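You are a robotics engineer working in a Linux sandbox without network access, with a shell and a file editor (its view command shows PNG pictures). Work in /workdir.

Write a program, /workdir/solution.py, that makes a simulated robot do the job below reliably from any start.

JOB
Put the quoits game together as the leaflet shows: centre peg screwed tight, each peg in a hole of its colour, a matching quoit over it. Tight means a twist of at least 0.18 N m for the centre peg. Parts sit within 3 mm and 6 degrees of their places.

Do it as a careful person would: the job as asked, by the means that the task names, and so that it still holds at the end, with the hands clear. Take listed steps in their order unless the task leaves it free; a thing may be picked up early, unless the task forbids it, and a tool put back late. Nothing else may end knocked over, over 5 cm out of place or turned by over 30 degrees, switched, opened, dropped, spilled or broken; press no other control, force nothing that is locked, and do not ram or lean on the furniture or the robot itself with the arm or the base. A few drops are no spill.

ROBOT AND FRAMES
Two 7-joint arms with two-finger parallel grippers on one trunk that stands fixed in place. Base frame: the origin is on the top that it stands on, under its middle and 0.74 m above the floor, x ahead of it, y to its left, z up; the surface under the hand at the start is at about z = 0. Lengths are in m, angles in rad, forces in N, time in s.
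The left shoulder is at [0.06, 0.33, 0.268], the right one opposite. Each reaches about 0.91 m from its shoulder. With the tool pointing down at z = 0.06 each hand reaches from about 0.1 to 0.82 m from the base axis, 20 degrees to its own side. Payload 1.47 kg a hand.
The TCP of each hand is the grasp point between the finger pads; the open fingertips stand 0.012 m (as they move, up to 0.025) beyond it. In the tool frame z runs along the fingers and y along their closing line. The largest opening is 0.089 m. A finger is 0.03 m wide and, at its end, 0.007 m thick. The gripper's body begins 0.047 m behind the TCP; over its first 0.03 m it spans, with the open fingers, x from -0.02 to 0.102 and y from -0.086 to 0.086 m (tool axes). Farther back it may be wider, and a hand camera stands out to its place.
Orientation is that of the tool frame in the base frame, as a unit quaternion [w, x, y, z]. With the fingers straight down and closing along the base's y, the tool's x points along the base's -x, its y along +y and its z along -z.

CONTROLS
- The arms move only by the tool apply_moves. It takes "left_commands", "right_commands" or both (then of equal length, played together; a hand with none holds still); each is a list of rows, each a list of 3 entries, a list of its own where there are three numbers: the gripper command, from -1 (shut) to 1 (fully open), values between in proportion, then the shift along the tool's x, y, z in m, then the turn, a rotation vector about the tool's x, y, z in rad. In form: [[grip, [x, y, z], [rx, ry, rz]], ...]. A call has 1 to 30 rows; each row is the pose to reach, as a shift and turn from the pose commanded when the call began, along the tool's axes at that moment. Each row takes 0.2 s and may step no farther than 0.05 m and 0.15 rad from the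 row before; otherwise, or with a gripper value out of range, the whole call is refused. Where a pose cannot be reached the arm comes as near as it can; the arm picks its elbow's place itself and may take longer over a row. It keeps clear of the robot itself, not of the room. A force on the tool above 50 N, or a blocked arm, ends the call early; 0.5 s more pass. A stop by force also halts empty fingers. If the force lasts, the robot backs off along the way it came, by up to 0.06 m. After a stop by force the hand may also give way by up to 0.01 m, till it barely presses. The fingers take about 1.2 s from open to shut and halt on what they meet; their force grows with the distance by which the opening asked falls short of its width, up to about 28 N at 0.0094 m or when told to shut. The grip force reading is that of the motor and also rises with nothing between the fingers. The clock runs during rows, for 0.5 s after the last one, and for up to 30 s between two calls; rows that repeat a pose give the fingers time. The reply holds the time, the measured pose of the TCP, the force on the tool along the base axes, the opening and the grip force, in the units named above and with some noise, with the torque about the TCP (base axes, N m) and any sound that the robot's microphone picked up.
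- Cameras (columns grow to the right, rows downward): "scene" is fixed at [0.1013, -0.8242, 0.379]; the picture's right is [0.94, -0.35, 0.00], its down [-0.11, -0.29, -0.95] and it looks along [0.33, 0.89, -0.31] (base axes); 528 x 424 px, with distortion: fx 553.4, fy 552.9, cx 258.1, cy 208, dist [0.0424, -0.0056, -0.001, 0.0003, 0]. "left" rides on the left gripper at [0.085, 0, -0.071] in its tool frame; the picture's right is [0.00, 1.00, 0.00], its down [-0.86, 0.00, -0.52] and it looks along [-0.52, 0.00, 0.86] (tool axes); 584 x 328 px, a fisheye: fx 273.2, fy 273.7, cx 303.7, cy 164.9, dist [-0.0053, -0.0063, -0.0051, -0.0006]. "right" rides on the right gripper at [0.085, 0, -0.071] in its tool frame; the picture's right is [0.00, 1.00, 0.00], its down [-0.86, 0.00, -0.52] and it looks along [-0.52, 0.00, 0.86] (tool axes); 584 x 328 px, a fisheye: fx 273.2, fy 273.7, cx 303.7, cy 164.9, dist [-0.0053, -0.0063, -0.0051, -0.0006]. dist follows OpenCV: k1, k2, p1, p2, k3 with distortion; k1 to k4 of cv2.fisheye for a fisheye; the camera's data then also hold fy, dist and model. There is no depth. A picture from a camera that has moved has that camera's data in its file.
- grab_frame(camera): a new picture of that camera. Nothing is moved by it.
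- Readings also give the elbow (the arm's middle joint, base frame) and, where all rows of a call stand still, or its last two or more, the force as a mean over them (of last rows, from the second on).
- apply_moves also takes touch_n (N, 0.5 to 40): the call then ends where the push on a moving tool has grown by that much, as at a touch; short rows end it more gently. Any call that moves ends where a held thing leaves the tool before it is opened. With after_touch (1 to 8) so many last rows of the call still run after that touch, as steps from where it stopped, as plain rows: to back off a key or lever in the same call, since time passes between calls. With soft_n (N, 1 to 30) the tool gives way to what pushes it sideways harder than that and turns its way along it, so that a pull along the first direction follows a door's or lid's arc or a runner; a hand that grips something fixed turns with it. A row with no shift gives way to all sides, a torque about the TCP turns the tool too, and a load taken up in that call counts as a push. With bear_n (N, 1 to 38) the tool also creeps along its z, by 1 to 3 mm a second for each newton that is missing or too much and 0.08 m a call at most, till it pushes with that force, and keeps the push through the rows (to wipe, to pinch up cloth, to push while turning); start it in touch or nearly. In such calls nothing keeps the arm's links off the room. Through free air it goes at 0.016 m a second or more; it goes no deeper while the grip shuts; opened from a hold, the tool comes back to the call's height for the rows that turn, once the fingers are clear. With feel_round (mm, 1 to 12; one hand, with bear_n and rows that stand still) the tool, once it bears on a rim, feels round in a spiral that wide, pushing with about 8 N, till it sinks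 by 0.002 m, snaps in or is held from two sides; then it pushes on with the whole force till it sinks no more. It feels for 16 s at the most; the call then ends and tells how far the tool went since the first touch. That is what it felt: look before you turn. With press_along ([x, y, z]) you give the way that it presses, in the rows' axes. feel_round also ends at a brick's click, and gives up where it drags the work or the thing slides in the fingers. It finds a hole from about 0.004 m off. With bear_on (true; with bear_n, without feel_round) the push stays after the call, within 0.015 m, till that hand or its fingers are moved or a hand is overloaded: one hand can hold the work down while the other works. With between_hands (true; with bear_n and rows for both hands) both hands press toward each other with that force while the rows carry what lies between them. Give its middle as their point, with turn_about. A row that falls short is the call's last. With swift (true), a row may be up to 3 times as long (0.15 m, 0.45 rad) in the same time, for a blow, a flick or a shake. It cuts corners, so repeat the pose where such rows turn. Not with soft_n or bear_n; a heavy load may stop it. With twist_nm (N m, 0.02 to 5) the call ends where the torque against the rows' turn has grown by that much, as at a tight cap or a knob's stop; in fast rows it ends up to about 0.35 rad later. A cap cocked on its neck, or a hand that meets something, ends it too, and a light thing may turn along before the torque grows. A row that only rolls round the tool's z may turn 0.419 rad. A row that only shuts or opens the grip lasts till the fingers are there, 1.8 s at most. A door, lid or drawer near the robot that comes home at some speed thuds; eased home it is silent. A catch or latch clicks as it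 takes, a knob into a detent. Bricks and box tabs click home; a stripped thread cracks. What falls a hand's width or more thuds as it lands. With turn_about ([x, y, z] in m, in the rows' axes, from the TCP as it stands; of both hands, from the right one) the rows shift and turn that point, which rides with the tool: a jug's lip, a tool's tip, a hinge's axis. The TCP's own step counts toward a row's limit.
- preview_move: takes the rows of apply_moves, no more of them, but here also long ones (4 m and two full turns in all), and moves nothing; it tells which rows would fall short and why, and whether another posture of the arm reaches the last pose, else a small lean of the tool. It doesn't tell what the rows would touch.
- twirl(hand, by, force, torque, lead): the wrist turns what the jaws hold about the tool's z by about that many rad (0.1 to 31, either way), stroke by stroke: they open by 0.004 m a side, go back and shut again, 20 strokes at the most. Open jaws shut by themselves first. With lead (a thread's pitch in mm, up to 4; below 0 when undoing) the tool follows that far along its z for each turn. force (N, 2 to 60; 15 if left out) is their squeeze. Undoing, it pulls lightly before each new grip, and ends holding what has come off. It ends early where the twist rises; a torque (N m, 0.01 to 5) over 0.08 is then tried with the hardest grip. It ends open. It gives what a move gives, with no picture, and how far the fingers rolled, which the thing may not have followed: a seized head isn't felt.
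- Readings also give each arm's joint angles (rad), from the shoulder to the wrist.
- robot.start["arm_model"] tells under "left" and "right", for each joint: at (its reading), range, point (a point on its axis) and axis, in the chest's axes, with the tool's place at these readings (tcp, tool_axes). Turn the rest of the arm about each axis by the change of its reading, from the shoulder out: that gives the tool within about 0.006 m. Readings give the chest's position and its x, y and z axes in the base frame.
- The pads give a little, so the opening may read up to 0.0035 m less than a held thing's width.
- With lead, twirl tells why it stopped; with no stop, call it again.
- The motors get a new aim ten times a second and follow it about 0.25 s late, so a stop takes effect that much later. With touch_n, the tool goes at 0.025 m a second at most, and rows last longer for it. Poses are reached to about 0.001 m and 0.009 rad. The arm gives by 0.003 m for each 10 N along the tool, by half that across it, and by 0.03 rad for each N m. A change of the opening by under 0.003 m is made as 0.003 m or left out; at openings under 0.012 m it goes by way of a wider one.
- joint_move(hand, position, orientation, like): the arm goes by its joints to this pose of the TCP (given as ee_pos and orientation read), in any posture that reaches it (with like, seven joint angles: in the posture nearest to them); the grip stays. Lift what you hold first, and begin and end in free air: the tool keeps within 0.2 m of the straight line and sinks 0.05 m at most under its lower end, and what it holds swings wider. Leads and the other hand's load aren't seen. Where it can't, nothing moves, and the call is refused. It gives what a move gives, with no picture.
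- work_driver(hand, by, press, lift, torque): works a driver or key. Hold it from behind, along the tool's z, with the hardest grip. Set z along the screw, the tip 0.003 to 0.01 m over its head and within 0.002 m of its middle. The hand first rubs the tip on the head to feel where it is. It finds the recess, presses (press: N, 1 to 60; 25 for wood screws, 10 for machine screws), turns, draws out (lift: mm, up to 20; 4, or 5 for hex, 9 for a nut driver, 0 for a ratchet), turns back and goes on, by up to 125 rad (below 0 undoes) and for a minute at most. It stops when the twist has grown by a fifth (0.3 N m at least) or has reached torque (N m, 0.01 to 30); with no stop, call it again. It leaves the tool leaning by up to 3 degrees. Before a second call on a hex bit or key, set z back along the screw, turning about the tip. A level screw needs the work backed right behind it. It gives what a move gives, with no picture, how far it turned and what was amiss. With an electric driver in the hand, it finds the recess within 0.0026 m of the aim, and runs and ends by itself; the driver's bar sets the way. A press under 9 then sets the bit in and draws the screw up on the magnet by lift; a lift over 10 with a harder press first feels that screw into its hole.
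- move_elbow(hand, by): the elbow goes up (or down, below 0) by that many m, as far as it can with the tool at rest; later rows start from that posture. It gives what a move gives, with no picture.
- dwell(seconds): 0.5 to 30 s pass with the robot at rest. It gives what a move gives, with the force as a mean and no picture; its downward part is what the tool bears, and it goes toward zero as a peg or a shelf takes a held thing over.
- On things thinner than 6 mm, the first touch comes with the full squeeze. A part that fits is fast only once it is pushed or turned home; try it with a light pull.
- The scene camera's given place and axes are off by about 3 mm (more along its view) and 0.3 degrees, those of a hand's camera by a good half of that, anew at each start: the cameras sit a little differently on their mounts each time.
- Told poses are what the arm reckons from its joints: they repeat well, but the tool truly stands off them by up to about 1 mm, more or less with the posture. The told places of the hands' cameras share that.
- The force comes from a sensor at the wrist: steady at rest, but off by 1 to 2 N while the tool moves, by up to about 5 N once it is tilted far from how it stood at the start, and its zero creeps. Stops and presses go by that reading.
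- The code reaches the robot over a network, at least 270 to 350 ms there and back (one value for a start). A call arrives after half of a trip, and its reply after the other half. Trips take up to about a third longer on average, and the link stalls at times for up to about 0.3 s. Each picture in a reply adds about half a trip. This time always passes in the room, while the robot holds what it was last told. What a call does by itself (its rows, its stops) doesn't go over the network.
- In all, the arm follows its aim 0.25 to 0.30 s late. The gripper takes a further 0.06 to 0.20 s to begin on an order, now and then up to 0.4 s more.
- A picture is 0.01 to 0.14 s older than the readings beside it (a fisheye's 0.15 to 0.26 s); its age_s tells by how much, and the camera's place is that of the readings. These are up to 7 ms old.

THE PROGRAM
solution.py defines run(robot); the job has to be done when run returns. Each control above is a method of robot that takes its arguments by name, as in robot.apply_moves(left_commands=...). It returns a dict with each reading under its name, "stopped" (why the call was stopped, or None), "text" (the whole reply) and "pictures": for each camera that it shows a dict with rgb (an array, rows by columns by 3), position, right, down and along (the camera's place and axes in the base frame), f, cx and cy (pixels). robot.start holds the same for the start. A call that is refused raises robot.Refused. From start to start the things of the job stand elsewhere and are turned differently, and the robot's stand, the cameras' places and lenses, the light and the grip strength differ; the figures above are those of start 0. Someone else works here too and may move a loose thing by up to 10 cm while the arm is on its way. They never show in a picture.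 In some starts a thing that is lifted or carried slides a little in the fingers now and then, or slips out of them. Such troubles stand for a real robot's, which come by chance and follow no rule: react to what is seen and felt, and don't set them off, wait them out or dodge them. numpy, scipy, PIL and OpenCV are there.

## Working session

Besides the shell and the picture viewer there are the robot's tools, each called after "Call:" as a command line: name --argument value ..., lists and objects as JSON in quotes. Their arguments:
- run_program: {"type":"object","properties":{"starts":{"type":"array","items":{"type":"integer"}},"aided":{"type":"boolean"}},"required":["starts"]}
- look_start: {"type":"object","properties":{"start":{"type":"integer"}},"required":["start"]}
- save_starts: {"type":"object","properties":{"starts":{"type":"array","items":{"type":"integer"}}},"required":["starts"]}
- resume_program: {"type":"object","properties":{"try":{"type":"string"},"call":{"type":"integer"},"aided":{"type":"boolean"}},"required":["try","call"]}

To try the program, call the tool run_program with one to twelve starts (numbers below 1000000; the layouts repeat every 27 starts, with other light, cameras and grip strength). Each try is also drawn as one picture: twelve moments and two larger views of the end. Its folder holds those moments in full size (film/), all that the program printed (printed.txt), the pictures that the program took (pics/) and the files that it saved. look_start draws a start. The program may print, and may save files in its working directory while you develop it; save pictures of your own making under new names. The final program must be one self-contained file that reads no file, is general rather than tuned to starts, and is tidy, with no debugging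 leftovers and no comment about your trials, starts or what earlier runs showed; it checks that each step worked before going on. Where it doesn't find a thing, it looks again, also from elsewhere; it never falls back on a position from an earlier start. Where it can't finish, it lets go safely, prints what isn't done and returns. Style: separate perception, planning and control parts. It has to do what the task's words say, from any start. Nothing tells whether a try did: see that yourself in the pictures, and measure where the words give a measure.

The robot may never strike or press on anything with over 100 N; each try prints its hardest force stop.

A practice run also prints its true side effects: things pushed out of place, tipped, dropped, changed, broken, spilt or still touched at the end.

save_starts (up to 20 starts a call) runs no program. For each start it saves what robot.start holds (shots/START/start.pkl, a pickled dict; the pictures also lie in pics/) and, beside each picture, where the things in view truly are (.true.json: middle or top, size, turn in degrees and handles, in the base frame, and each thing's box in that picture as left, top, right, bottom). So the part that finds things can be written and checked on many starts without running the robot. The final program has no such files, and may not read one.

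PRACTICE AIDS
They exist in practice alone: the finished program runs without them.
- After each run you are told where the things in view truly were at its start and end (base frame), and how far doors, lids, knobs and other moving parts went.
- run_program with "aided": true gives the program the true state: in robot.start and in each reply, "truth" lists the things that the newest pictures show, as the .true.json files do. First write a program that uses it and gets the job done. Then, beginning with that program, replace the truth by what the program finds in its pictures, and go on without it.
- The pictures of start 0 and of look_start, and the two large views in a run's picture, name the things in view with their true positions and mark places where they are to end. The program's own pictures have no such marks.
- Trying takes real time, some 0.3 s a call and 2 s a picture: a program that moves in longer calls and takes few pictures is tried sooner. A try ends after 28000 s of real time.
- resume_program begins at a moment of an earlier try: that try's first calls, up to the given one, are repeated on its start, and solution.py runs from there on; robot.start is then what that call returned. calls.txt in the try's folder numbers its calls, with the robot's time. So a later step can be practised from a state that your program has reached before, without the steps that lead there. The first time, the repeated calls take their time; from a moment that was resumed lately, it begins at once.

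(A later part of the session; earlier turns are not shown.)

```bash
cd /workdir; cat src/70_site.py src/80_body.py
```

```text
# ---- Where to build, and where to put things aside --------------------------

def footprint():
    """Discs that cover the finished game, seen from above."""
    arm = np.array([[0.05, 0, 0, 0.03], [HOLE_OFFSET, 0, 0, QUOIT_RADIUS + QUOIT_TUBE]])
    return np.vstack([moved_balls(turn(z=quarter * np.pi / 2), arm) for quarter in range(4)])


def plan_gap(poses, spheres, others):
    """Gap, seen from above, between `spheres` at each of the poses and other spheres."""
    centres = spheres[:, :3] @ poses[:, :3, :3].transpose(0, 2, 1) + poses[:, None, :3, 3]
    return gap_between(centres[..., :2], spheres[:, 3], others[:, :2], others[:, 3])


def fixed_shadow(planner):
    """Discs that cover the robot's feet and the leaflet."""
    leaflet = balls(lattice(np.linspace(-0.18, 0.18, 9), [-0.065, 0, 0.065], [0]), 0.04)
    return np.vstack([balls([[0, 0, 0], [-0.06, 0, 0]], 0.07), moved_balls(planner.room.leaflet, leaflet)]
                     + [balls(arm.shoulder, 0.1) for arm in planner.arms.values()])


def in_the_way(site, part):
    """Whether a loose part has to go before the bars can be laid. The upper bar only has to let the lower one in."""
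    if part.name == "lower bar" or part.kind == "peg" and not part.lying:
        return False
    needed = part.balls() if part.kind == "bar" else footprint()
    return plan_gap(site[None], needed, part.placed_balls())[0] < 0.012


def table_places(planner, inset, cell=0.025):
    places = lattice(np.arange(-0.4, 0.9, cell), np.arange(-1.0, 1.0, cell), [0])
    return places[planner.room.inset(places) > inset]


def strain(planner, hand, points):
    """Cost of working at points with the fingers straight down: none at a comfortable distance."""
    shoulder = planner.arms[hand].shoulder[:2]
    distance = np.linalg.norm(points[..., :2] - shoulder, axis=-1)
    way = points[..., None, :2] + np.linspace(0, 0.8, 8)[:, None] * (shoulder - points[..., None, :2])
    past_mast = np.linalg.norm(way - [-0.08, 0], axis=-1).min(axis=-1)
    return (4 * ramp(distance, 0.33, 0.2) ** 2 + 4 * ramp(distance, 0.56, 0.73) ** 2 + 2 * ramp(past_mast, 0.17, 0.08)
            + 20 * ((distance < 0.2) | (distance > 0.72)))


def site_trouble(planner, site, peg_hands, holder):
    """Cost of the moves at a site, or infinity if a step cannot be done there."""
    game = finished_game(site)
    total = 0.0
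    for count, part in reversed(list(enumerate(game))):
        there = holder + (game[:count] if part.kind != "peg" else [p for p in game[:7] if p is not part])
        grips = grips_of(part)[:{"bar": 4, "quoit": 2}.get(part.kind, 1)]
        spin = STROKE / 2 if part.kind == "centre peg" else 0.0
        reach = cheapest(planner.placing(hand, part, grip, [part.pose], there, spin)
                         for hand in (peg_hands if part.kind == "peg" else HANDS) for _, grip in grips)
        if not reach:
            return np.inf
        total += reach.cost
    return total


def choose_site(planner):
    """The pose of the lower bar at which the game is built with the fewest and easiest moves."""
    parts = [part for part in planner.parts if part.kind != "holder"]
    holder = [part for part in planner.parts if part.kind == "holder"]
    lower = next(part for part in parts if part.name == "lower bar")
    effort = {part: {hand: planner.picking_cost(hand, part) for hand in HANDS} for part in parts}
    sites = np.concatenate([lower.pose[None], flat_poses(table_places(planner, 0.16), np.arange(6) * np.pi / 12)])
    fixed = np.vstack([fixed_shadow(planner)] + [part.placed_balls() for part in holder])
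    room = plan_gap(sites, footprint(), fixed)
    costs = 3 * ramp(room, 0.1, 0.01) ** 2 + 2 * ramp(planner.room.inset(sites[:, :3, 3]), 0.22, 0.16) + 100 * (room < 0.01)
    costs[1:] += 2.0
    holes = circle(HOLE_OFFSET, count=4) @ sites[:, :3, :3].transpose(0, 2, 1) + sites[:, None, :3, 3]
    at_holes = {hand: strain(planner, hand, holes).mean(axis=1) for hand in HANDS}
    at_middle = {hand: strain(planner, hand, sites[:, :3, 3]) for hand in HANDS}
    for part in parts:
        work = at_holes if part.kind in ("peg", "quoit") else at_middle
        direct = np.min([work[hand] + min(effort[part][hand], 30) for hand in HANDS], axis=0)
        passed_on = np.minimum(*work.values()) + min(*effort[part].values(), 30) + (25 if part.kind == "peg" else 3)
        costs += np.minimum(direct, passed_on)
        if part is not lower and part.kind != "peg":
            gap = plan_gap(sites, footprint(), part.placed_balls())
            costs += 2.5 * (gap < 0.02) + 0.7 * ramp(gap, 0.06, 0.02)
    peg_hands = [hand for hand in HANDS if all(effort[part][hand] < np.inf for part in parts if part.kind == "peg")] or HANDS
    best, best_cost = None, np.inf
    for _ in range(30):
        k = np.argmin(costs)
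        if costs[k] + 3 > best_cost or costs[k] == np.inf:
            break
        site = sites[k]
        if k and abs(wrap(heading(site) - heading(lower.pose), np.pi)) > np.pi / 4:
            site = site @ turn(z=np.pi / 2)
        total = costs[k] + 0.4 * site_trouble(planner, site, peg_hands, holder)
        if total < best_cost:
            best, best_cost = site, total
        turned = np.abs(wrap(np.arctan2(sites[:, 1, 0], sites[:, 0, 0]) - heading(site), np.pi / 2))
        costs[(np.linalg.norm(sites[:, :2, 3] - site[:2, 3], axis=1) < 0.04) & (turned < 0.3)] = np.inf
    if best is None:
        raise Trouble("there is no place on the table at which both arms can build the game")
    return best


def free_spots(planner, part, site, hands, upright=False):
    """Poses on the bare table, clear of the game's place, at which these hands can work on a part."""
    places = table_places(planner, 0.07)
    local = lying_pose(part) if part.is_rod and not upright else np.eye(4)
    turns = 1 if part.kind == "quoit" or upright else 12
    poses = flat_poses(places, np.arange(turns) * (np.pi if part.kind == "bar" else 2 * np.pi) / turns, local)
    taken = np.vstack([fixed_shadow(planner), moved_balls(site, footprint())] + [p.placed_balls() for p in planner.others(part)])
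    middles = poses[:, :3, :3] @ carry(inverse(part.pose), part.middle) + poses[:, :3, 3]
    costs = sum(strain(planner, hand, middles) for hand in hands) + np.linalg.norm(middles - part.middle, axis=1)
    costs += 0.5 * np.linalg.norm(middles - site[:3, 3], axis=1) + 30 * (np.linalg.norm((middles - part.middle)[:, :2], axis=1) < 0.04)
    poses, middles, costs = (array[costs < 25] for array in (poses, middles, costs))
    room = plan_gap(poses, part.balls(), taken) if len(poses) else np.zeros(0)
    ends = part.balls()[:, :3] @ poses[:, :3, :3].transpose(0, 2, 1) + poses[:, None, :3, 3]
    costs += 3 * ramp(room, 0.08, 0.02) ** 2 + np.where((room > 0.02) & (planner.room.inset(ends).min(axis=1) > 0.04), 0, np.inf)
    for _ in range(12):
        if not len(costs) or costs.min() == np.inf:
            return
        best = np.argmin(costs)
        yield poses[best]
        costs[np.linalg.norm(middles - middles[best], axis=1) < 0.05] = np.inf


def stopover(planner, part, site, goals):
    """The way to take a part and a spot to bring it to, from which it can go on to one of the goals, if any.

    A peg is stood up there; if it lies too awkwardly for that, it is laid where this can be done next.
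    """
    def goes_on(placed, hand):
        if placed.lying:
            return planner.picking(hand, placed, grips_of(placed)[0][1], planner.others(part))
        return not goals or planner.transfer(placed, goals, [hand], planner.others(part))

    points = np.array([goal[:3, 3] for goal in goals] or [part.middle])
    costs = {(taker, bringer): planner.picking_cost(taker, part) + strain(planner, bringer, points).min() + (taker != bringer)
             for taker in HANDS for bringer in HANDS}
    for upright in (True, False) if part.lying else (part.is_rod,):
        for taker, bringer in sorted((pair for pair in costs if costs[pair] < 25), key=costs.get):
            for spot in free_spots(planner, part, site, {taker, bringer}, upright):
                reach = planner.transfer(part, [spot], [taker], fitting=False)
                if reach and goes_on(part.at(spot), bringer):
                    return reach, spot
    return None
# =============================================================================
# CONTROL
# =============================================================================

# ---- Plain moves ------------------------------------------------------------

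class Body:
    """The robot: its newest readings, its cameras and its hands."""

    def __init__(self, robot):
        self.robot, self.readings, self.postures = robot, {}, {}
        self.arms = {name: Arm(robot.start, name) for name in HANDS}
        self.hands = {name: Hand(self, name) for name in HANDS}
        self.mounts = {camera: np.eye(4) for camera in robot.start["pictures"]}
        self.depths = {camera: [] for camera in HANDS}
        self.note(robot.start)

    def note(self, reply):
        self.readings.update(reply)
        self.postures.update({name: np.array(self.readings[f"{name}_joint angles"]) for name in HANDS})

    def command(self, control, **arguments):
        """Calls one of the robot's controls; returns why it was stopped, or None."""
        try:
            reply = getattr(self.robot, control)(**arguments)
        except self.robot.Refused as refusal:
            raise NoWay(f"a move was refused ({refusal})") from refusal
        self.note(reply)
        return reply["stopped"]

    def view(self, camera, picture=None):
        """A new picture, or the given one, with the robot itself left out."""
        view = View(picture or self.robot.grab_frame(camera=camera)["pictures"][camera], self.mounts[camera])
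        for name, arm in self.arms.items():
            centres, radii = arm.spheres(self.postures[name], hand_balls(self.hands[name].gap))
            view.hide(np.c_[centres[0], radii])
        view.hide(mast_balls())
        return view

    def refine_mount(self, camera, view, parts):
        """Corrects a camera's place along its view by the sizes of all close parts that it has shown so far."""
        mount, depths = self.mounts[camera], self.depths[camera]
        misfits = [depth_misfit(view, part) for part in parts if np.linalg.norm(part.middle - view.eye) < 0.3]
        depths += [mount[2, 3]] * (not depths) + [mount[2, 3] + misfit for misfit in misfits if misfit is not None]
        self.mounts[camera] = mount @ shift(z=np.median(depths) - mount[2, 3])

    def look_round(self):
        """Views from both hand cameras while the wrists roll through most of a turn."""
        wrists = {name: self.postures[name][6] * self.arms[name].signs[6] for name in HANDS}
        steps = {name: -np.copysign(min(1.56, (abs(wrist) + 2.85) / 3), wrist) for name, wrist in wrists.items()}
        views = {name: [] for name in HANDS}
        for _ in range(3):
            rows = {f"{name}_commands": self.hands[name].rows(np.zeros(3), steps[name] * UP, 4) for name in HANDS}
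            self.command("apply_moves", twist_nm=1.5, **rows)
            for name in HANDS:
                views[name].append(self.view(name))
        return views


class Hand:
    """One arm's readings and moves. Moves that are not meant to touch anything fail if they are stopped."""

    def __init__(self, body, name):
        self.body, self.name, self.grip_order = body, name, 1.0

    def reading(self, what):
        return self.body.readings[f"{self.name}_{what}"]

    @property
    def pose(self):
        pose = shift(*self.reading("ee_pos"))
        pose[:3, :3] = Rotation.from_quat(np.roll(self.reading("orientation"), -1)).as_matrix()
        return pose

    @property
    def posture(self):
        return self.body.postures[self.name]

    @property
    def gap(self):
        return self.reading("finger_gap")

    def rows(self, way, twist, count):
        """Even steps to a shift and turn along the tool's axes, and a row of rest."""
        shares = np.minimum(np.arange(1, count + 2) / count, 1)
        return [[self.grip_order, (share * way).tolist(), (share * twist).tolist()] for share in shares]

    def play(self, way, twist, count, **options):
        return self.body.command("apply_moves", **{f"{self.name}_commands": self.rows(way, twist, count)}, **options)

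    def go(self, pose, step, **options):
        relative = inverse(self.pose) @ pose
        way, twist = relative[:3, 3], rotvec(relative)
        count = int(max(np.linalg.norm(way) / step, np.linalg.norm(twist) / 0.1)) + 1
        return self.play(way, twist, min(count, 29), **options)

    def expect_free(self, stopped):
        if stopped:
            raise Trouble(f"the {self.name} arm was {stopped}")

    def move(self, pose):
        self.expect_free(self.go(pose, 0.025))

    def rise(self, height):
        self.move(shift(z=height) @ self.pose)

    def feel_toward(self, pose, force=5.0, step=0.005):
        """Goes toward a pose; returns whether it touched something on the way."""
        return bool(self.go(pose, step, touch_n=force))

    def roll(self, angle, step, **options):
        return self.play(np.zeros(3), angle * UP, int(abs(angle) / step) + 1, **options)

    def order_gap(self, gap):
        self.grip_order = float(np.clip(2 * gap / FULL_GAP - 1, -1, 1))

    def set_gap(self, gap):
        self.order_gap(gap)
        self.play(np.zeros(3), np.zeros(3), 1)

    def swing(self, posture, splits=3):
        """Goes straight in the joints to a posture; in shorter legs if the robot won't go there in one."""
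        pose = self.body.arms[self.name].tool(posture)[0]
        orientation = np.roll(Rotation.from_matrix(pose[:3, :3]).as_quat(), 1)
        try:
            self.expect_free(self.body.command("joint_move", hand=self.name, position=pose[:3, 3].tolist(),
                                               orientation=orientation.tolist(), like=posture.tolist()))
        except NoWay:
            if not splits:
                raise
            self.swing((self.posture + posture) / 2, splits - 1)
            self.swing(posture, splits - 1)
```

```bash
cd /workdir; cat src/85_work.py
```

```text
# ---- Checked steps ----------------------------------------------------------

# Height of a part's own frame while it still stands on what it has to go into, and once it is in.
RIM = {"bar": STUD_TOP - BAR[2] / 2, "centre peg": STUD_TOP, "peg": BAR[2]}
HOME = {"bar": 0.0, "centre peg": BAR[2] + 0.004, "peg": BAR[2] - TENON_LENGTH}
TWIST_WANTED, TWIST_ENOUGH = 0.27, 0.22


class Worker:
    """Looks, takes, carries and fits parts, and checks each of these steps."""

    def __init__(self, body, scene):
        self.body, self.scene = body, scene
        self.planner = Planner(body.arms, scene.room, scene.parts, body.postures)
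        self.hand = body.hands["right"]
        self.grip = self.first_grip = None  # the held part's pose in the tool frame: now, and when it was taken

    # -- Getting there

    def swing(self, hand, posture):
        held, load = self.scene.held, NO_BALLS
        if held:
            held.pose = self.hand.pose @ self.grip
            load = moved_balls(self.grip, held.balls()) if hand is self.hand else NO_BALLS
        parts = self.planner.others(held) if hand is self.hand else self.scene.parts
        for leg in self.planner.path(hand.name, posture, hand.gap, load, parts):
            hand.swing(leg)
            self.check_hold()

    def travel(self, reach):
        """Puts the other arm to rest and brings the hand above the contact pose."""
        hand = self.body.hands[reach.hand]
        self.planner.attempt = reach.contact
        self.make_room(hand, reach.trail, reach.tool_balls)
        self.hand = hand
        try:
            self.swing(hand, reach.posture)
        except NoWay:
            self.make_room(hand, np.vstack([np.linspace(hand.posture, reach.posture, 7), reach.trail]), reach.tool_balls)
            self.swing(hand, reach.posture)

    def make_room(self, hand, trail, tool_balls):
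        """Takes the other arm out of a hand's way; the hand itself gives way for that if it has to."""
        other = self.body.hands[other_hand(hand.name)]
        try:
            self.rest(other, self.planner.parks_beside(hand.name, np.vstack([hand.posture, trail]), tool_balls))
        except NoWay:
            parks = self.planner.parks_beside(hand.name, trail, tool_balls)
            with suppress(NoWay):
                return self.rest(other, parks)
            if not parks:
                raise
            self.rest(hand, self.planner.parks_beside(other.name, np.linspace(other.posture, parks[0], 5), hand_balls(FULL_GAP)))
            self.rest(other, parks)

    def rest(self, hand, parks):
        for park in parks[:9:3]:
            with suppress(NoWay):
                if np.abs(hand.posture - park).max() > 0.02:
                    self.swing(hand, park)
                return
        raise NoWay(f"the {hand.name} arm finds no way to a rest")

    def lift_clear(self):
        """Straight up, until the fingers and what they hold are above the pegs."""
        lowest = self.hand.pose[2, 3] - 0.03
        if self.scene.held:
            lowest = min(lowest, moved_balls(self.hand.pose @ self.grip, self.scene.held.balls())[:, 2].min() - 0.01)
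        if lowest < 0.1:
            self.hand.feel_toward(shift(z=min(0.125 - lowest, 0.125)) @ self.hand.pose, 15.0)

    # -- Looking

    def look(self):
        """A view from the working hand; each one also tells a little more about its camera's place."""
        scene, camera = self.scene, self.hand.name
        if scene.held:
            scene.held.pose = self.hand.pose @ self.grip
        view = self.body.view(camera)
        cover = [part for part in scene.parts if part is scene.held or part in scene.built and part.kind != "bar"]
        flat = [part for part in scene.parts if part.kind in ("bar", "quoit") and part not in cover and not on_the_cross(part)]
        self.body.refine_mount(camera, view.without(cover), flat)
        view.pose = view.given @ self.body.mounts[camera]
        return view

    def look_at(self, point, height, avoid=()):
        reach = self.planner.viewing(point, height, avoid=avoid)
        if reach:
            self.travel(reach)
        return reach and self.look()

    def seek(self, views=()):
        """Looks from more and more places until all parts are found."""
        scene, visited = self.scene, []
        first = [] if views else [part.middle * [1, 1, 0] for part in scene.missing]
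        if not views:
            self.body.command("dwell", seconds=2.0)  # what has fallen has to come to rest
        views = list(views) or [self.look()]
        for _ in range(14):
            known = [part for part in scene.parts if part.is_rod or part.kind == "quoit"] if first else []
            hints = scene.take_stock([view.without(known) for view in views]) if visited or not first else []
            if not set(scene.missing) - {scene.holder}:
                return
            for point in first + hints:
                if all(np.linalg.norm(point - other) > 0.1 for other in visited):
                    visited.append(point)
                    view = self.look_at(point, 0.3)
                    if view:
                        views.append(view)
                        break
        raise Trouble("not found: " + ", ".join(part.name for part in scene.missing))

    def sight(self, part, view):
        """Brings a part's pose up to date. If it isn't seen it counts as lost, unless a peg keeps it from straying."""
        if part not in self.scene.track(view, part) and not on_the_cross(part):
            self.scene.lose(part)
            raise Trouble(f"the {part.name} is not where it was seen")

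    def check_hold(self):
        part = self.scene.held
        if part and not holds(part, self.hand.gap):
            part.pose, self.scene.held = self.hand.pose @ self.grip, None
            self.scene.lose(part)
            raise Trouble(f"the {part.name} slipped out of the fingers")

    def measure_grip(self, view):
        """Finds the held part in a picture; returns whether it shows there."""
        tool, part = self.hand.pose, self.scene.held
        if part.kind == "quoit":
            view = view.without([other for other in self.scene.built if other.is_rod])
            support, found = find_quoit_in_hand(view, part, tool, self.hand.reading("grip_force"))
        else:
            support, found = find_in_hand(view, part, tool)
        seen = support > (0.28 if part.kind == "quoit" else 0.4)
        if seen:
            self.grip, part.pose = inverse(tool) @ found.pose, found.pose
        return seen

    def measure_fit(self, seat):
        """Measures the seat close up, and the held part too, unless it is a peg, which doesn't show against its disc."""
        view, part = self.look(), self.scene.held
        if part.kind != "peg":
            self.measure_grip(view)
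        if not self.scene.sees_seat(view, seat):
            raise Trouble(f"the {seat.bar.name} is not seen under the {part.name}")

    def correct_depth(self, height):
        """Takes a touch as the measure of how deep the held part sits in the fingers: it is at this height."""
        tool = self.hand.pose
        self.grip = inverse(tool) @ along_sight(carry(tool, EYE), tool @ self.grip, np.zeros(3), height)

    # -- Taking and letting go

    def take(self, part, reach):
        """Picks a part up. Returns False, with an empty hand, if it has been moved since the plan was made."""
        self.body.hands[reach.hand].set_gap(opening_for(part))
        self.travel(reach)
        hand = self.hand
        self.sight(part, self.look())
        contact = nearest_same(part, part.pose, reach.contact @ reach.grip) @ inverse(reach.grip)
        if not self.planner.still_fits(reach, contact, part, hand_balls(opening_for(part))):
            return False
        hand.move(shift(z=reach.lift) @ contact)
        if hand.feel_toward(contact) and hand.pose[2, 3] > contact[2, 3] + 0.003:
            raise Trouble(f"the fingers met something on their way down to the {part.name}")
        hand.set_gap(0.0)
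        if not holds(part, hand.gap):
            hand.set_gap(opening_for(part))
            hand.rise(reach.lift)
            if part not in self.scene.track(self.look(), part):
                self.scene.lose(part)
            raise Trouble(f"the fingers did not close on the {part.name}")
        self.scene.held = part
        self.grip = self.first_grip = centred(part, reach.grip, hand.pose)
        hand.rise(reach.lift)
        self.check_hold()
        return True

    def let_go(self):
        part, hand = self.scene.held, self.hand
        part.pose, self.scene.held = resting_pose(part.at(hand.pose @ self.grip)), None
        hand.set_gap(RELEASE[part.kind])
        hand.rise(LIFT)

    def aim(self, pose, height=0.0):
        """The tool's pose that brings the held part `height` above a pose like this one."""
        return shift(z=height) @ nearest_same(self.scene.held, pose, self.hand.pose @ self.grip) @ inverse(self.grip)

    def offset(self, pose):
        """Where the held part is, counted from a pose."""
        return (self.hand.pose @ self.grip - pose)[:3, 3]

    def bring(self, seats):
        """Carries the held part to above the handiest of the seats, and returns that seat."""
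        part = self.scene.held
        for _ in range(4):
            reach = self.planner.placing(self.hand.name, part, self.grip, [seat.pose for seat in seats])
            if not reach:
                break
            self.travel(reach)
            seat = min(seats, key=lambda seat: apart(seat.pose, reach.contact @ self.grip))
            view = self.look()
            gripped = self.measure_grip(view)
            if seat.bar and not shows_fit(part, self.grip, 0.36):
                raise Trouble(f"the {part.name} has swung round in the fingers")
            self.scene.track(view)
            if seat.bar and not (self.scene.sees_seat(view, seat) and gripped):
                self.planner.avoid_last_attempt()
            elif self.planner.still_fits(reach, self.aim(seat.pose), part, hand_balls(RELEASE[part.kind])):
                self.hand.move(self.aim(seat.pose, LIFT))
                return seat
        raise Trouble(f"the {part.name} cannot be brought to its place")

    def lower_to(self, pose, height):
        """Lowers the held part to above a pose; returns whether it touched something before."""
        touched = self.hand.feel_toward(self.aim(pose, height), 4.0)
        self.check_hold()
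        return touched

    def hover(self, pose, height):
        """Brings the held part exactly above a pose; the joints stick a little, so this may take a few moves."""
        for _ in range(3):
            self.hand.feel_toward(self.aim(pose, height), 6.0, 0.004)
            if np.hypot(*self.offset(pose)[:2]) < 0.0005:
                return

    def touch_down(self, pose, height):
        touched = self.hand.feel_toward(self.aim(pose, height), 2.5, 0.0012)
        self.check_hold()
        return touched

    def set_down(self, pose):
        """Lowers the held part until it rests on the table, and lets go."""
        part = self.scene.held
        if not (self.lower_to(pose, 0.007) or self.touch_down(pose, -0.03)):
            self.give_up_hold()
            raise Trouble(f"the {part.name} was not held as it seemed")
        if self.offset(pose)[2] > (0.03 if part.is_rod else 0.012):
            self.lift_clear()
            self.scene.track(self.look())
            raise Trouble(f"the {part.name} does not come to rest on the table")
        self.grip = inverse(self.hand.pose) @ shift(z=-self.offset(pose)[2]) @ self.hand.pose @ self.grip
        self.let_go()

    def give_up_hold(self):
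        """Lowers the held part right where it is until it touches something, and lets go."""
        part = self.scene.held
        self.hand.feel_toward(shift(z=-self.hand.pose[2, 3]) @ self.hand.pose, 4.0)
        self.let_go()
        self.scene.lose(part)

    # -- Fitting

    def lay_over_peg(self, seat):
        """Lowers the held quoit onto the bar, and lets go once it lies round the peg's axis."""
        seat = replace(seat, local=shift(-0.0004 * np.sign(seat.local[0, 3])) @ seat.local)  # safe from the bar's end
        if self.lower_to(seat.pose, 0.012) and self.offset(seat.pose)[2] > 0.025:
            raise Trouble(f"the {self.scene.held.name} met something on its way down")
        self.measure_fit(seat)
        for _ in range(3):
            self.hover(seat.pose, 0.004)
            if not self.touch_down(seat.pose, -0.008):
                raise Trouble(f"the {self.scene.held.name} found nothing to rest on")
            self.correct_depth(seat.pose[2, 3])
            self.measure_fit(seat)
            if np.hypot(*self.offset(seat.pose)[:2]) < 0.001:
                break
        self.let_go()

    def insert(self, seat):
        """Brings the held part into its seat and lets go. After a few misses it is lifted and measured anew."""
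        search = HoleSearch()
        for _ in range(5):
            if self.feel_for_hole(seat, search):
                return self.let_go()
            self.hand.feel_toward(shift(z=LIFT - self.offset(seat.pose)[2]) @ self.hand.pose, 15.0)
            self.check_hold()
            self.measure_grip(self.look())
            self.hand.move(self.aim(seat.pose, LIFT))
        raise Trouble(f"the {self.scene.held.name} does not go into its place")

    def feel_for_hole(self, seat, search):
        """A few light touches round the hole; returns whether the held part has gone all the way in."""
        kind, level = self.scene.held.kind, seat.pose[2, 3]
        rim, home = RIM[kind] - level, HOME[kind] - level
        if self.lower_to(seat.pose, rim + 0.007):
            if self.offset(seat.pose)[2] > rim + 0.025:
                raise Trouble(f"the {self.scene.held.name} met something on its way down")
            self.correct_depth(RIM[kind])
            return False
        self.measure_fit(seat)
        for _ in range(4):
            target = shift(*search.best()) @ seat.pose
            self.hover(target, rim + 0.003)
            self.touch_down(target, home - 0.004)
            height = self.offset(seat.pose)[2]
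            if height < rim - 0.004:
                return self.press_home(seat, home)
            self.correct_depth(RIM[kind] + 0.3 * (height - rim))
            if height > rim + 0.002:
                break
            self.measure_fit(seat)
            search.missed(self.offset(seat.pose)[:2])
        return False

    def press_home(self, seat, home):
        """Pushes on a part that has entered its hole, and turns it to and fro while it sticks."""
        hand = self.hand
        for yaw in (0.0, 0.02, -0.04, 0.06, -0.08):
            place = (hand.pose @ self.grip)[:3, 3]
            if yaw:
                hand.go(shift(*place) @ turn(z=yaw) @ shift(*-place) @ hand.pose, 0.002)
            hand.feel_toward(shift(z=home - 0.005 - self.offset(seat.pose)[2]) @ hand.pose, 6.0, 0.002)
            self.check_hold()
            if self.offset(seat.pose)[2] < home + 0.003:
                return True
        return False

    def confirm(self, seat, view):
        """Whether the picture shows the seat's part in its place; one that lies beside it counts as loose again."""
        if not self.scene.sees_seat(view, seat):
            return False
        support, found = self.scene.find_seated(view, seat)
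        if support > 0.45 and not is_in_place(view, seat, found):
            seat.part.pose, seat.part, seat.refits = resting_pose(found), None, seat.refits + 1
            raise Trouble(f"the {found.name} does not sit right")
        return support > 0.45

    def screw_tight(self):
        """Turns the centre peg home stroke by stroke. Pressing down keeps the cross from turning along."""
        peg, seat = self.scene.centre, self.scene.seats[2]
        reach = self.planner.turning(peg)
        if not reach:
            raise Trouble("no hand has room to turn the centre peg")
        self.body.hands[reach.hand].set_gap(OPENING[peg.kind])
        self.travel(reach)
        hand = self.hand
        if not {self.scene.lower, self.scene.upper} & set(self.scene.track(self.look(), self.scene.lower)):
            raise Trouble("the cross is not where it was seen")

        def middle():
            return shift(*(seat.pose - reach.contact @ reach.grip)[:3, 3]) @ reach.contact

        def take_hold(roll):
            hand.expect_free(hand.roll(roll - rotvec(inverse(middle()) @ hand.pose)[2], 0.4))
            self.scene.track(self.look(), self.scene.lower)
            hand.feel_toward(middle() @ turn(z=roll))
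            hand.set_gap(0.0)
            if not holds(peg, hand.gap):
                hand.set_gap(OPENING[peg.kind])
                raise Trouble("the fingers did not close on the centre peg")

        def open_up():
            hand.order_gap(RELEASE[peg.kind])
            hand.play(-0.005 * UP, np.zeros(3), 1)
            hand.set_gap(RELEASE[peg.kind])

        hand.move(shift(z=LIFT) @ middle())
        if hand.feel_toward(middle()):
            raise Trouble("the fingers met something on their way down to the centre peg")
        twist = 0.0
        for _ in range(10):
            take_hold(-STROKE / 2)
            stiff = hand.roll(STROKE, 0.25, bear_n=9, twist_nm=0.12)
            open_up()
            if stiff:
                take_hold(0.0)
                twist = self.tighten()
                open_up()
                if twist >= TWIST_ENOUGH:
                    break
        hand.rise(LIFT)
        if twist < TWIST_ENOUGH:
            raise Trouble(f"the centre peg took a twist of only {twist:.2f} N m")

    def tighten(self):
        """Turns on in small steps; returns the highest twist that the peg took."""
        zero, twists = self.hand.reading("moment")[2], []
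        while len(twists) < 14 and max(twists, default=0) < TWIST_WANTED:
            self.hand.roll(0.04, 0.025, bear_n=8)
            twists.append(self.hand.reading("moment")[2] - zero)
        return max(twists)
```

```bash
cd /workdir; cat src/90_job.py; cat tmp/dev.py; cat tmp/ed.py tmp/lg.py tmp/c6.py
```

```text
# ---- The job ----------------------------------------------------------------

def survey(body):
    """Finds the room and the parts from where the hands stand, and the hand cameras' true places."""
    first = {camera: [body.view(camera, picture)] for camera, picture in body.robot.start["pictures"].items()}
    for tries_left in (1, 0):
        for name, views in body.look_round().items():
            first[name] += views
        views = [view for own in first.values() for view in own]
        try:
            scene = Scene(find_room(ColourMap(views, (0.25, 0), 0.95, 0.004)))
            break
        except Trouble:
            if not tries_left:
                raise
            for hand in body.hands.values():
                hand.feel_toward(shift(z=0.08) @ hand.pose)
    scene.take_stock(views)
    flat = [part for part in scene.parts if part.kind in ("bar", "quoit")]
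    for name in HANDS:
        body.mounts[name] = calibrate(first[name], flat, body.mounts[name])
    return scene, views


class Job:
    """Decides, from what is known of the parts, which step comes next."""

    def __init__(self, robot):
        self.body = Body(robot)
        self.scene, views = survey(self.body)
        self.worker = Worker(self.body, self.scene)
        self.planner = self.worker.planner
        self.first_views, self.site, self.shifted, self.put_backs = views, None, [], 0
        self.tight = self.inspected = False

    def undone(self):
        seats = [f"{seat.name} in its place" for seat in self.scene.seats if not seat.part]
        return seats + ["centre peg tight"] * (not self.tight) + ["last check"] * (not self.inspected)

    def step(self):
        scene = self.scene
        if scene.held:
            return self.put_back()
        self.put_backs = 0
        if set(scene.missing) - {scene.holder}:
            views, self.first_views = self.first_views, ()
            return self.worker.seek(views)
        self.first_views = ()
        if self.site is None:
            self.site = choose_site(self.planner)
        if scene.upper in scene.built:
            self.site = scene.lower.pose
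        else:
            laid = apart(scene.lower.pose, self.site) < 0.015 and abs(wrap(heading(scene.lower.pose) - heading(self.site), np.pi)) < 0.1
            scene.seats[0].part = scene.lower if laid else None
            for part in scene.loose:
                if in_the_way(self.site, part):
                    return self.move_aside(part)
        if scene.centre in scene.built and not self.tight:
            self.worker.screw_tight()
            self.tight = True
            return None
        for stage in (scene.seats[:1], scene.seats[1:2], scene.seats[2:3], scene.seats[3:7], scene.seats[7:]):
            empty = [seat for seat in stage if not seat.part]
            if empty:
                return self.fill([Seat("lower bar", self.site)] if empty[0] is scene.seats[0] else empty)
        self.verify(scene.seats[3:])
        self.inspected = True
        return None

    def fill(self, seats):
        """Brings a loose part into one of these seats, or a step nearer to it."""
        worker, plans = self.worker, []
        options = {part: [seat for seat in seats if seat.name == part.name] for part in self.scene.loose}
        options = {part: fitting for part, fitting in options.items() if fitting}
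        for part, fitting in options.items():
            reach = not part.lying and self.planner.transfer(part, [seat.pose for seat in fitting])
            plans += [(reach, part)] if reach else []
        if not plans:
            part = next(iter(options))
            return self.make_possible(part, [seat.pose for seat in options[part]])
        reach, part = min(plans, key=lambda plan: plan[0].cost)
        if not worker.take(part, reach):
            return None
        seat = worker.bring(options[part])
        if not seat.bar:
            return self.put_down(seat.pose)
        if part.kind == "quoit":
            worker.lay_over_peg(seat)
        else:
            worker.insert(seat)
        seat.part = part
        if not worker.confirm(seat, worker.look()):
            self.verify([seat])
        return None

    def put_down(self, pose):
        part = self.scene.held
        self.worker.set_down(pose)
        view = self.worker.look()
        stands = part.is_rod and not part.lying and (presence(view, [part]) or 0.0) > 0.8
        if not stands and part not in self.scene.track(view, part):
            self.scene.lose(part)

    def make_possible(self, part, goals):
        """Stands a peg up, passes a part to the other hand, or moves a neighbour that takes the hand's room."""
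        if self.shift_part(part, goals):
            return
        before = part.middle
        view = self.worker.look_at(before * [1, 1, 0], 0.3)
        if view:
            self.worker.sight(part, view)
        if np.linalg.norm(part.middle - before) > 0.008:
            return
        stuck = not any(self.planner.picking(hand, part, grip) for hand in HANDS for _, grip in grips_of(part))
        point = part.middle if stuck else goals[0][:3, 3]
        gaps = {other: np.linalg.norm(other.placed_balls()[:, :2] - point[:2], axis=1).min() for other in self.scene.loose
                if other is not part and (other.kind != "peg" or other.lying)}
        if not any(self.shift_part(other, []) for other in sorted(gaps, key=gaps.get) if gaps[other] < 0.15):
            raise Trouble(f"no hand can bring the {part.name} to its place")

    def move_aside(self, part):
        goals = [placed.pose for placed in finished_game(self.site) if placed.name == part.name]
        if not self.shift_part(part, goals):
            self.make_possible(part, [])

    def shift_part(self, part, goals):
        """Moves a part to a free spot from which it can go on to one of the goals; False if there is none."""
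        plan = self.shifted.count(part) < 5 and stopover(self.planner, part, self.site, goals)
        if plan and self.worker.take(part, plan[0]):
            self.shifted.append(part)
            self.put_down(self.worker.bring([Seat(part.name, plan[1])]).pose)
        return bool(plan)

    def put_back(self):
        """Sets the held part down on a free spot. If it has swung round in the fingers, the table turns it back."""
        worker, part = self.worker, self.scene.held
        part.pose = worker.hand.pose @ worker.grip
        self.put_backs += 1
        for grip, lift in ((worker.grip, LIFT), (worker.first_grip, 0.17)) if self.put_backs < 4 else ():
            for upright in (True, False) if part.is_rod else (False,):
                for spot in free_spots(self.planner, part, self.site, [worker.hand.name], upright):
                    reach = self.planner.placing(worker.hand.name, part, grip, [spot], lift=lift)
                    if reach:
                        worker.travel(reach)
                        worker.grip = grip
                        return self.put_down(spot)
        return worker.give_up_hold()

    def verify(self, seats):
        """Looks until the part of each of these seats has been seen in its place; each quoit gets a look of its own."""
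        scene, unseen = self.scene, list(seats)
        for seat in reversed(seats):
            eyes = []
            while seat in unseen and len(eyes) < 3:
                view = self.worker.look_at(seat.pose[:3, 3], 0.27, eyes)
                if not view:
                    break
                eyes.append(view.eye)
                scene.track(view)
                shown = [other for other in unseen if other is seat or other.part.kind != "quoit" and in_plain_view(view, other.part)]
                unseen = [other for other in unseen if other not in shown or not self.worker.confirm(other, view)]
        for seat in unseen:
            scene.lose(seat.part)
            seat.part = None
        if unseen:
            raise Trouble("not seen in place: " + ", ".join(seat.name for seat in unseen))

    def work(self):
        troubles = 0
        for _ in range(90):
            if not self.undone() or troubles > 16:
                return
            try:
                self.step()
            except Trouble as trouble:
                print(f"Trouble: {trouble}")
                troubles += 1
                self.recover()

    def recover(self):
        self.planner.avoid_last_attempt()
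        for action in (self.worker.check_hold, self.worker.lift_clear):
            try:
                action()
            except Trouble as trouble:
                print(f"Trouble: {trouble}")

    def withdraw(self):
        """Lets go of anything still held, and takes the hands away from the game."""
        worker = self.worker
        for _ in range(5):
            with suppress(Trouble):
                if self.scene.held:
                    self.put_back()
        worker.lift_clear()
        other = other_hand(worker.hand.name)
        worker.rest(worker.hand, self.planner.parks_beside(other, self.body.postures[other], hand_balls(FULL_GAP)))


def run(robot):
    try:
        job = Job(robot)
    except Trouble as trouble:
        print(f"Nothing is done: {trouble}")
        return
    job.work()
    try:
        job.withdraw()
    except Trouble as trouble:
        print(f"Trouble: {trouble}")
    print("Not done: " + "; ".join(job.undone()) if job.undone() else "The quoits game is put together.")
# ---- practice harness
import pickle, time, traceback
DEV = dict(truth=[], n=2, log=[], t0=time.time(), job=None, calls=0)
np.set_printoptions(suppress=True, linewidth=200, legacy='1.25')
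def mm(v): return np.round(np.asarray(v) * 1000, 1).tolist()
import builtins
DIAG = open('diag.txt', 'w')
def say(*a): builtins.print('[%4.0f p%d c%d]' % (DEV.get('time', 0), DEV['n'], DEV['calls']), *a, file=DIAG, flush=True)
def print(*a): builtins.print('[%d]' % DEV.get('time', 0), *a); say(*a)
class Proxy:
    def __init__(s, r): s.r, s.start, s.Refused = r, r.start, r.Refused
    def __getattr__(s, name):
        def call(**k):
            try: rep = getattr(s.r, name)(**k)
            except s.Refused as e: say('   REFUSED', name, str(e)[:80]); raise
            DEV['calls'] += 1
            if name == 'grab_frame': DEV['truth'] = rep.get('truth', []); DEV['n'] += 1; DEV['pic'] = (k['camera'], rep['pictures'][k['camera']])
            else:
                DEV['time'] = rep['time_s']
                if rep['stopped'] and 'as much as was asked' not in rep['stopped']: say('   STOP', name, rep['stopped'][:150])
                if name == 'joint_move':
                    d = np.array(rep[k['hand'] + '_joint angles']) - k['like']
                    if np.abs(d).max() > 0.3: say('   JM off', d.round(2), np.round(k['like'], 2))
                snd = {a: b for a, b in rep.items() if 'sound' in a or 'hear' in a}
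                if snd: say('   SOUND', snd)
            return rep
        return call
def terr(part):
    T = [t for t in DEV['truth'] if t['name'].endswith(part.name if part.kind != 'holder' else 'holder')]
    if not T: return '?'
    t = min(T, key=lambda t: np.linalg.norm(part.middle - t['centre']))
    mid = part.middle if part.is_rod else carry(part.pose, [0, 0, {'quoit': .007, 'holder': .011}.get(part.kind, .016 if part.colour == 'red' else .01)])
    s = str(mm(mid - t['centre'])).replace(' ', '')
    if part.kind in ('bar', 'holder'): s += 'y%.1f' % wrap(np.degrees(heading(part.pose)) - t['yaw'], 180)
    if t['tilt'] or lean(part.pose) > .01: s += 't%d/%.1f' % (t['tilt'], np.degrees(lean(part.pose)))
    return s
def short(p): return ''.join(w[0] for w in p.name.split())
def hook(cls, name, before=None, after=None):
    f = getattr(cls, name)
    def g(self, *a, **k):
        if before: before(self, *a, **k)
        r = f(self, *a, **k)
        if after: after(self, r, *a, **k)
        return r
    setattr(cls, name, g)
def logview(body, view, camera, picture=None):
    j = DEV['job']; sc = getattr(j, 'scene', None); w = getattr(j, 'worker', None)
    pic = picture or DEV['pic'][1]
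    DEV['log'].append(dict(n=DEV['n'], camera=camera, png=cv2.imencode('.png', np.asarray(pic['rgb']))[1], pic={k: v for k, v in pic.items() if k != 'rgb'},
        st={k: v for k, v in body.readings.items() if k.startswith(('left', 'right')) and 'joints' not in k}, mount=body.mounts[camera], truth=DEV['truth'],
        parts=[(p.kind, p.colour, p.pose.copy(), p is sc.held, p in sc.built) for p in sc.parts] if sc else [], grip=w and w.grip,
        room=sc and (sc.room.table, sc.room.half_size, sc.room.leaflet)))
hook(Body, 'view', after=logview)
hook(Job, '__init__', before=lambda s, r: DEV.update(job=s), after=lambda s, r, _: say('survey: missing', [p.name for p in s.scene.missing], 'mounts', {h: (mm(s.body.mounts[h][:3, 3]), mm(rotvec(s.body.mounts[h]))) for h in HANDS}, '\n     ', ' '.join(short(p) + str(np.round(p.middle[:2], 3)) + 'L' * int(p.lying) for p in s.scene.parts)))
hook(Scene, 'track', after=lambda s, r, v, w=None: say('  track', ' '.join(short(p) + terr(p) for p in r)))
hook(Scene, 'measure_seat', after=lambda s, r, v, seat: say('  seat', r, terr(seat.bar), mm(seat.pose[:2, 3])))
hook(Scene, 'find_seated', after=lambda s, r, v, seat: say('  seated', seat.name, '%.2f' % r[0], 'off', mm((r[1].pose - seat.pose)[:2, 3]), 'lean %.1f' % np.degrees(lean(r[1].pose)), terr(r[1])))
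hook(Scene, 'take_stock', after=lambda s, r, v: say('  stock', len(v), 'missing', [p.name for p in s.missing]))
hook(Worker, 'take', before=lambda s, p, r: say('TAKE', p.name, r.hand, 'cost %.1f' % r.cost, 'at', p.middle.round(3), 'tilt %.0f' % np.degrees(np.pi - lean(r.contact)), 'q', r.posture.round(1)), after=lambda s, res, p, r: say('  took', res, s.hand.gap, s.hand.reading('grip_force')))
hook(Worker, 'bring', before=lambda s, seats: say(' BRING', [x.pose[:2, 3].round(3).tolist() for x in seats]), after=lambda s, r, seats: say('  q', s.hand.posture.round(1)))
hook(Worker, 'look_at', before=lambda s, p, *a: say(' LOOK AT', p.round(2)))
hook(Worker, 'let_go', before=lambda s: say('  let go at', mm((s.hand.pose @ s.grip)[:3, 3]), 'F', s.hand.reading('wrist_force')))
hook(Worker, 'screw_tight', before=lambda s: say('SCREW'))
hook(Worker, 'tighten', after=lambda s, r: say('  twist %.2f' % r))
hook(Hand, 'roll', after=lambda s, r, a, st, **k: k and say('   roll %.2f' % a, 'stop' * bool(r), mm(s.pose[:3, 3]), 'F', s.reading('wrist_force'), 'M', s.reading('moment'), s.gap))
hook(HoleSearch, 'missed', before=lambda s, o: say('   miss aim', mm(s.best()), 'at', mm(o)))
hook(Worker, 'touch_down', after=lambda s, r, pose, h: say('   touch', r, mm(s.offset(pose)), 'F', s.hand.reading('wrist_force')))
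hook(Worker, 'press_home', after=lambda s, r, seat, h: say('   press', r, mm(s.offset(seat.pose))))
class Enough(BaseException): pass
def cap(s):
    if DEV.get('time', 0) > CAP_S or DEV.get('tr', 0) >= CAP_T: raise Enough()
hook(Job, 'step', before=cap)
hook(Job, 'recover', before=lambda s: DEV.update(tr=DEV.get('tr', 0) + 1))
CAP_S, CAP_T = 2200, 10
hook(Job, 'work', after=lambda s, r: say('final', ' '.join(short(p) + terr(p) for p in s.scene.parts)))
hook(Job, 'verify', before=lambda s, seats: say('VERIFY', len(seats)))
hook(Scene, 'find_moved', after=lambda s, r, v, p, d: r[0] and print('MOVED', p.name, mm(r[1].middle - p.middle), terr(r[1])))
hook(Job, 'put_back', before=lambda s: say('PUT BACK'))
hook(Job, 'shift_part', before=lambda s, p, g: say('SHIFT', p.name))
_fih = find_in_hand
def find_in_hand(view, part, tool):
    r = _fih(view, part, tool); d = inverse(tool) @ r[1].pose @ inverse(part.pose) @ tool
    say('  in hand %.2f' % r[0], 'd', mm(d[:3, 3]), 'rot', np.degrees(rotvec(d)).round(1).tolist(), 'origin moved', mm((inverse(tool) @ r[1].pose - inverse(tool) @ part.pose)[:3, 3]), terr(r[1])); return r
_fq = find_quoit_in_hand
def find_quoit_in_hand(view, part, tool, f):
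    r = _fq(view, part, tool, f); say('  in hand %.2f' % r[0], 'moved', mm((r[1].pose - part.pose)[:3, 3]), terr(r[1])); return r
_cs = choose_site
def choose_site(p):
    r = _cs(p); say('site', r[:2, 3].round(3), np.degrees(heading(r)).round()); return r
def judge(job, r):
    out = []
    for seat in job.scene.seats[7:]:
        for e in reversed(DEV['log']):
            near = [t for t in e['truth'] if np.hypot(*(np.array(t['centre'][:2]) - seat.pose[:2, 3])) < .02 and 'holder' not in t['name']]
            q = [t for t in near if t['name'] == seat.name]; p = [t for t in near if t['name'] == seat.name.replace('quoit', 'peg')]
            if q and p: out.append('%.1f/z%d,%d/t%d,%d' % (1000 * np.hypot(*np.subtract(q[0]['centre'], p[0]['centre'])[:2]), round(1000 * q[0]['centre'][2]), round(1000 * p[0]['centre'][2]), q[0]['tilt'], p[0]['tilt'])); break
        else: out.append('?')
    print('JUDGE', ' '.join(o.replace('/z27,53/t0,0', '') for o in out), 'twist', DEV.get('twist'))
hook(Job, 'work', after=judge)
hook(Worker, 'tighten', after=lambda s, r: DEV.update(twist=round(r, 2)))
_run = run
def run(robot):
    try: _run(Proxy(robot))
    except Enough: print('CAPPED')
    except Exception: print(traceback.format_exc())
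    finally:
        say('END'); pickle.dump(DEV['log'], open('log.pkl', 'wb'))
def sub(f,a,b,c=1):
    f='/workdir/src/'+f if not f.startswith('/') else f
    s=open(f).read(); assert a in s,(f,a); open(f,'w').write(s.replace(a,b) if c==0 else s.replace(a,b,c))
import sys,pickle,time,glob; sys.path.insert(0,'/workdir/tmp')
from sol import *
from mont import mont
np.set_printoptions(suppress=True, linewidth=200, legacy='1.25')
st0=pickle.load(open('/workdir/shots/0/start.pkl','rb')); arms={h:Arm(st0,h) for h in HANDS}
def mm(v): return np.round(np.asarray(v) * 1000, 1).tolist()
def load(run):
    L=pickle.load(open((glob.glob(f'/workdir/runs/{run}/log.pkl')+glob.glob(f'/workdir/runs/{run}*/log.pkl'))[0],'rb')); return {e['n']:e for e in L[3:]}|{i:e for i,e in enumerate(L[:3])}
def toolof(st,h):
    T=shift(*st[h+'_ee_pos']);T[:3,:3]=Rotation.from_quat(np.roll(st[h+'_orientation'],-1)).as_matrix();return T
def viewof(e,mount=None):
    v=View(dict(e['pic'],rgb=cv2.imdecode(e['png'],1)),e['mount'] if mount is None else mount); st=e['st']
    for h in HANDS:
        C,r=arms[h].spheres(st[h+'_joint angles'],hand_balls(st[h+'_finger_gap'])); v.hide(np.c_[C[0],r])
    v.hide(mast_balls()); return v
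def partsof(e):
    P=[];held=None;built=[]
    for k,c,pose,h,b in e['parts']:
        p=Part(k,c,pose); P.append(p)
        if h: held=p; p.pose=toolof(e['st'],e['camera'])@e['grip']
        if b: built.append(p)
    return P,held,built
def named(P,n): return [p for p in P if p.name==n]
def draw(view,items,S=3,crop=None,reach=2,gamma=.7):
    im=cv2.resize(view.rgb[...,::-1].astype(np.uint8),None,fx=S,fy=S,interpolation=cv2.INTER_CUBIC)
    im=(255*(im/255.)**gamma).astype(np.uint8); U=[]
    for it in items:
        e,pose=(match_part(view,it,reach),it.pose) if isinstance(it,Part) else it
        if not len(e.points): continue
        uv=view.project(carry(pose,e.points)); U.append(uv)
        for a,b,w in zip(uv,e.found,e.weights):
            cv2.circle(im,tuple(np.round((a+.5)*S-.5).astype(int)),1,(255,255,255),-1)
            if w>.2: cv2.circle(im,tuple(np.round((b+.5)*S-.5).astype(int)),1,(0,255,0),-1)
    if crop is None: return im
    if np.isscalar(crop):
        U=np.vstack(U); lo=np.maximum(U.min(0)-crop,0).astype(int); hi=(U.max(0)+crop).astype(int); crop=(*lo,*hi)
    return im[crop[1]*S:crop[3]*S,crop[0]*S:crop[2]*S]
def fitin(im,w=500,h=420):
    s=min(w/im.shape[1],h/im.shape[0]); return cv2.resize(im,None,fx=s,fy=s,interpolation=cv2.INTER_AREA if s<1 else cv2.INTER_CUBIC)
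def sheet(run,ns,cols=3,w=584,crop=None,over=True):
    L=load(run); ims=[]
    for n in ns:
        e=L[n]; v=viewof(e); P,held,built=partsof(e)
        ims.append(fitin(draw(v,[p for p in P if np.linalg.norm(p.middle-v.eye)<.5] if over else [],2,crop),w,w))
    mont(ims,cols,'/workdir/tmp/a.jpg',labels=[str(n) for n in ns])
if __name__=='__main__':
    a=sys.argv; sheet(a[1],list(map(int,a[2].split(','))),int(a[3]) if len(a)>3 else 3,int(a[4]) if len(a)>4 else 584)
from lg import *
def scene_of(e):
    sc=Scene(Room(*e['room'])); P,held,built=partsof(e); pool=list(sc.missing); m={}
    for p in P:
        q=next(q for q in pool if (q.kind,q.colour)==(p.kind,p.colour)); pool.remove(q); sc.missing.remove(q); q.pose=p.pose; sc.parts.append(q); m[p]=q
    sc.held=m.get(held)
    for p in sorted(built,key=lambda p:p.kind!='bar'):
        seat=min([s for s in sc.seats if s.name==p.name and not s.part],key=lambda s:apart(s.pose,p.pose)); seat.part=m[p]
    return sc
def terr(e,part):
    T = [t for t in e['truth'] if t['name'].endswith(part.name if part.kind != 'holder' else 'holder')]
    if not T: return '?'
    t = min(T, key=lambda t: np.linalg.norm(part.middle - t['centre']))
    mid = part.middle if part.is_rod else carry(part.pose, [0, 0, {'quoit': .007, 'holder': .011}.get(part.kind, .016 if part.colour == 'red' else .01)])
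    s = str(mm(mid - t['centre'])).replace(' ', '')
    if part.kind in ('bar', 'holder'): s += 'y%.1f' % wrap(np.degrees(heading(part.pose)) - t['yaw'], 180)
    if t['tilt'] or lean(part.pose) > .01: s += 't%d/%.1f' % (t['tilt'], np.degrees(lean(part.pose)))
    return s
def short(p): return ''.join(w[0] for w in p.name.split())
if __name__=='__main__':
  L=load('012')
  for n in (12,13,14,15,16,23,24,35,36,37,38,39,40,44,45,46,48,49,56,57,58,60,61,62,64,65,163,168,169):
    e=L[n]; v=viewof(e); sc=scene_of(e); t=time.time()
    seen=sc.track(v); print(n,'%.1fs'%(time.time()-t),' '.join(short(p)+terr(e,p) for p in seen))
    if sc.held and sc.held.kind=='bar':
        tool=toolof(e['st'],e['camera']); s,f=find_in_hand(v,sc.held,tool); ok=sc.measure_seat(v,sc.seats[1])
        print('     held %.2f'%s,terr(e,f),'seat',ok,terr(e,sc.lower),'offset',mm((f.pose-sc.seats[1].pose)[:3,3]))
    for seat in sc.seats[2:]:
        if seat.part and in_plain_view(v,seat.part):
            ok=sc.measure_seat(v,seat); s,f=sc.find_seated(v,seat); print('     seated',seat.name,ok,'%.2f'%s,mm((f.pose-seat.pose)[:2,3]),terr(e,f))
```

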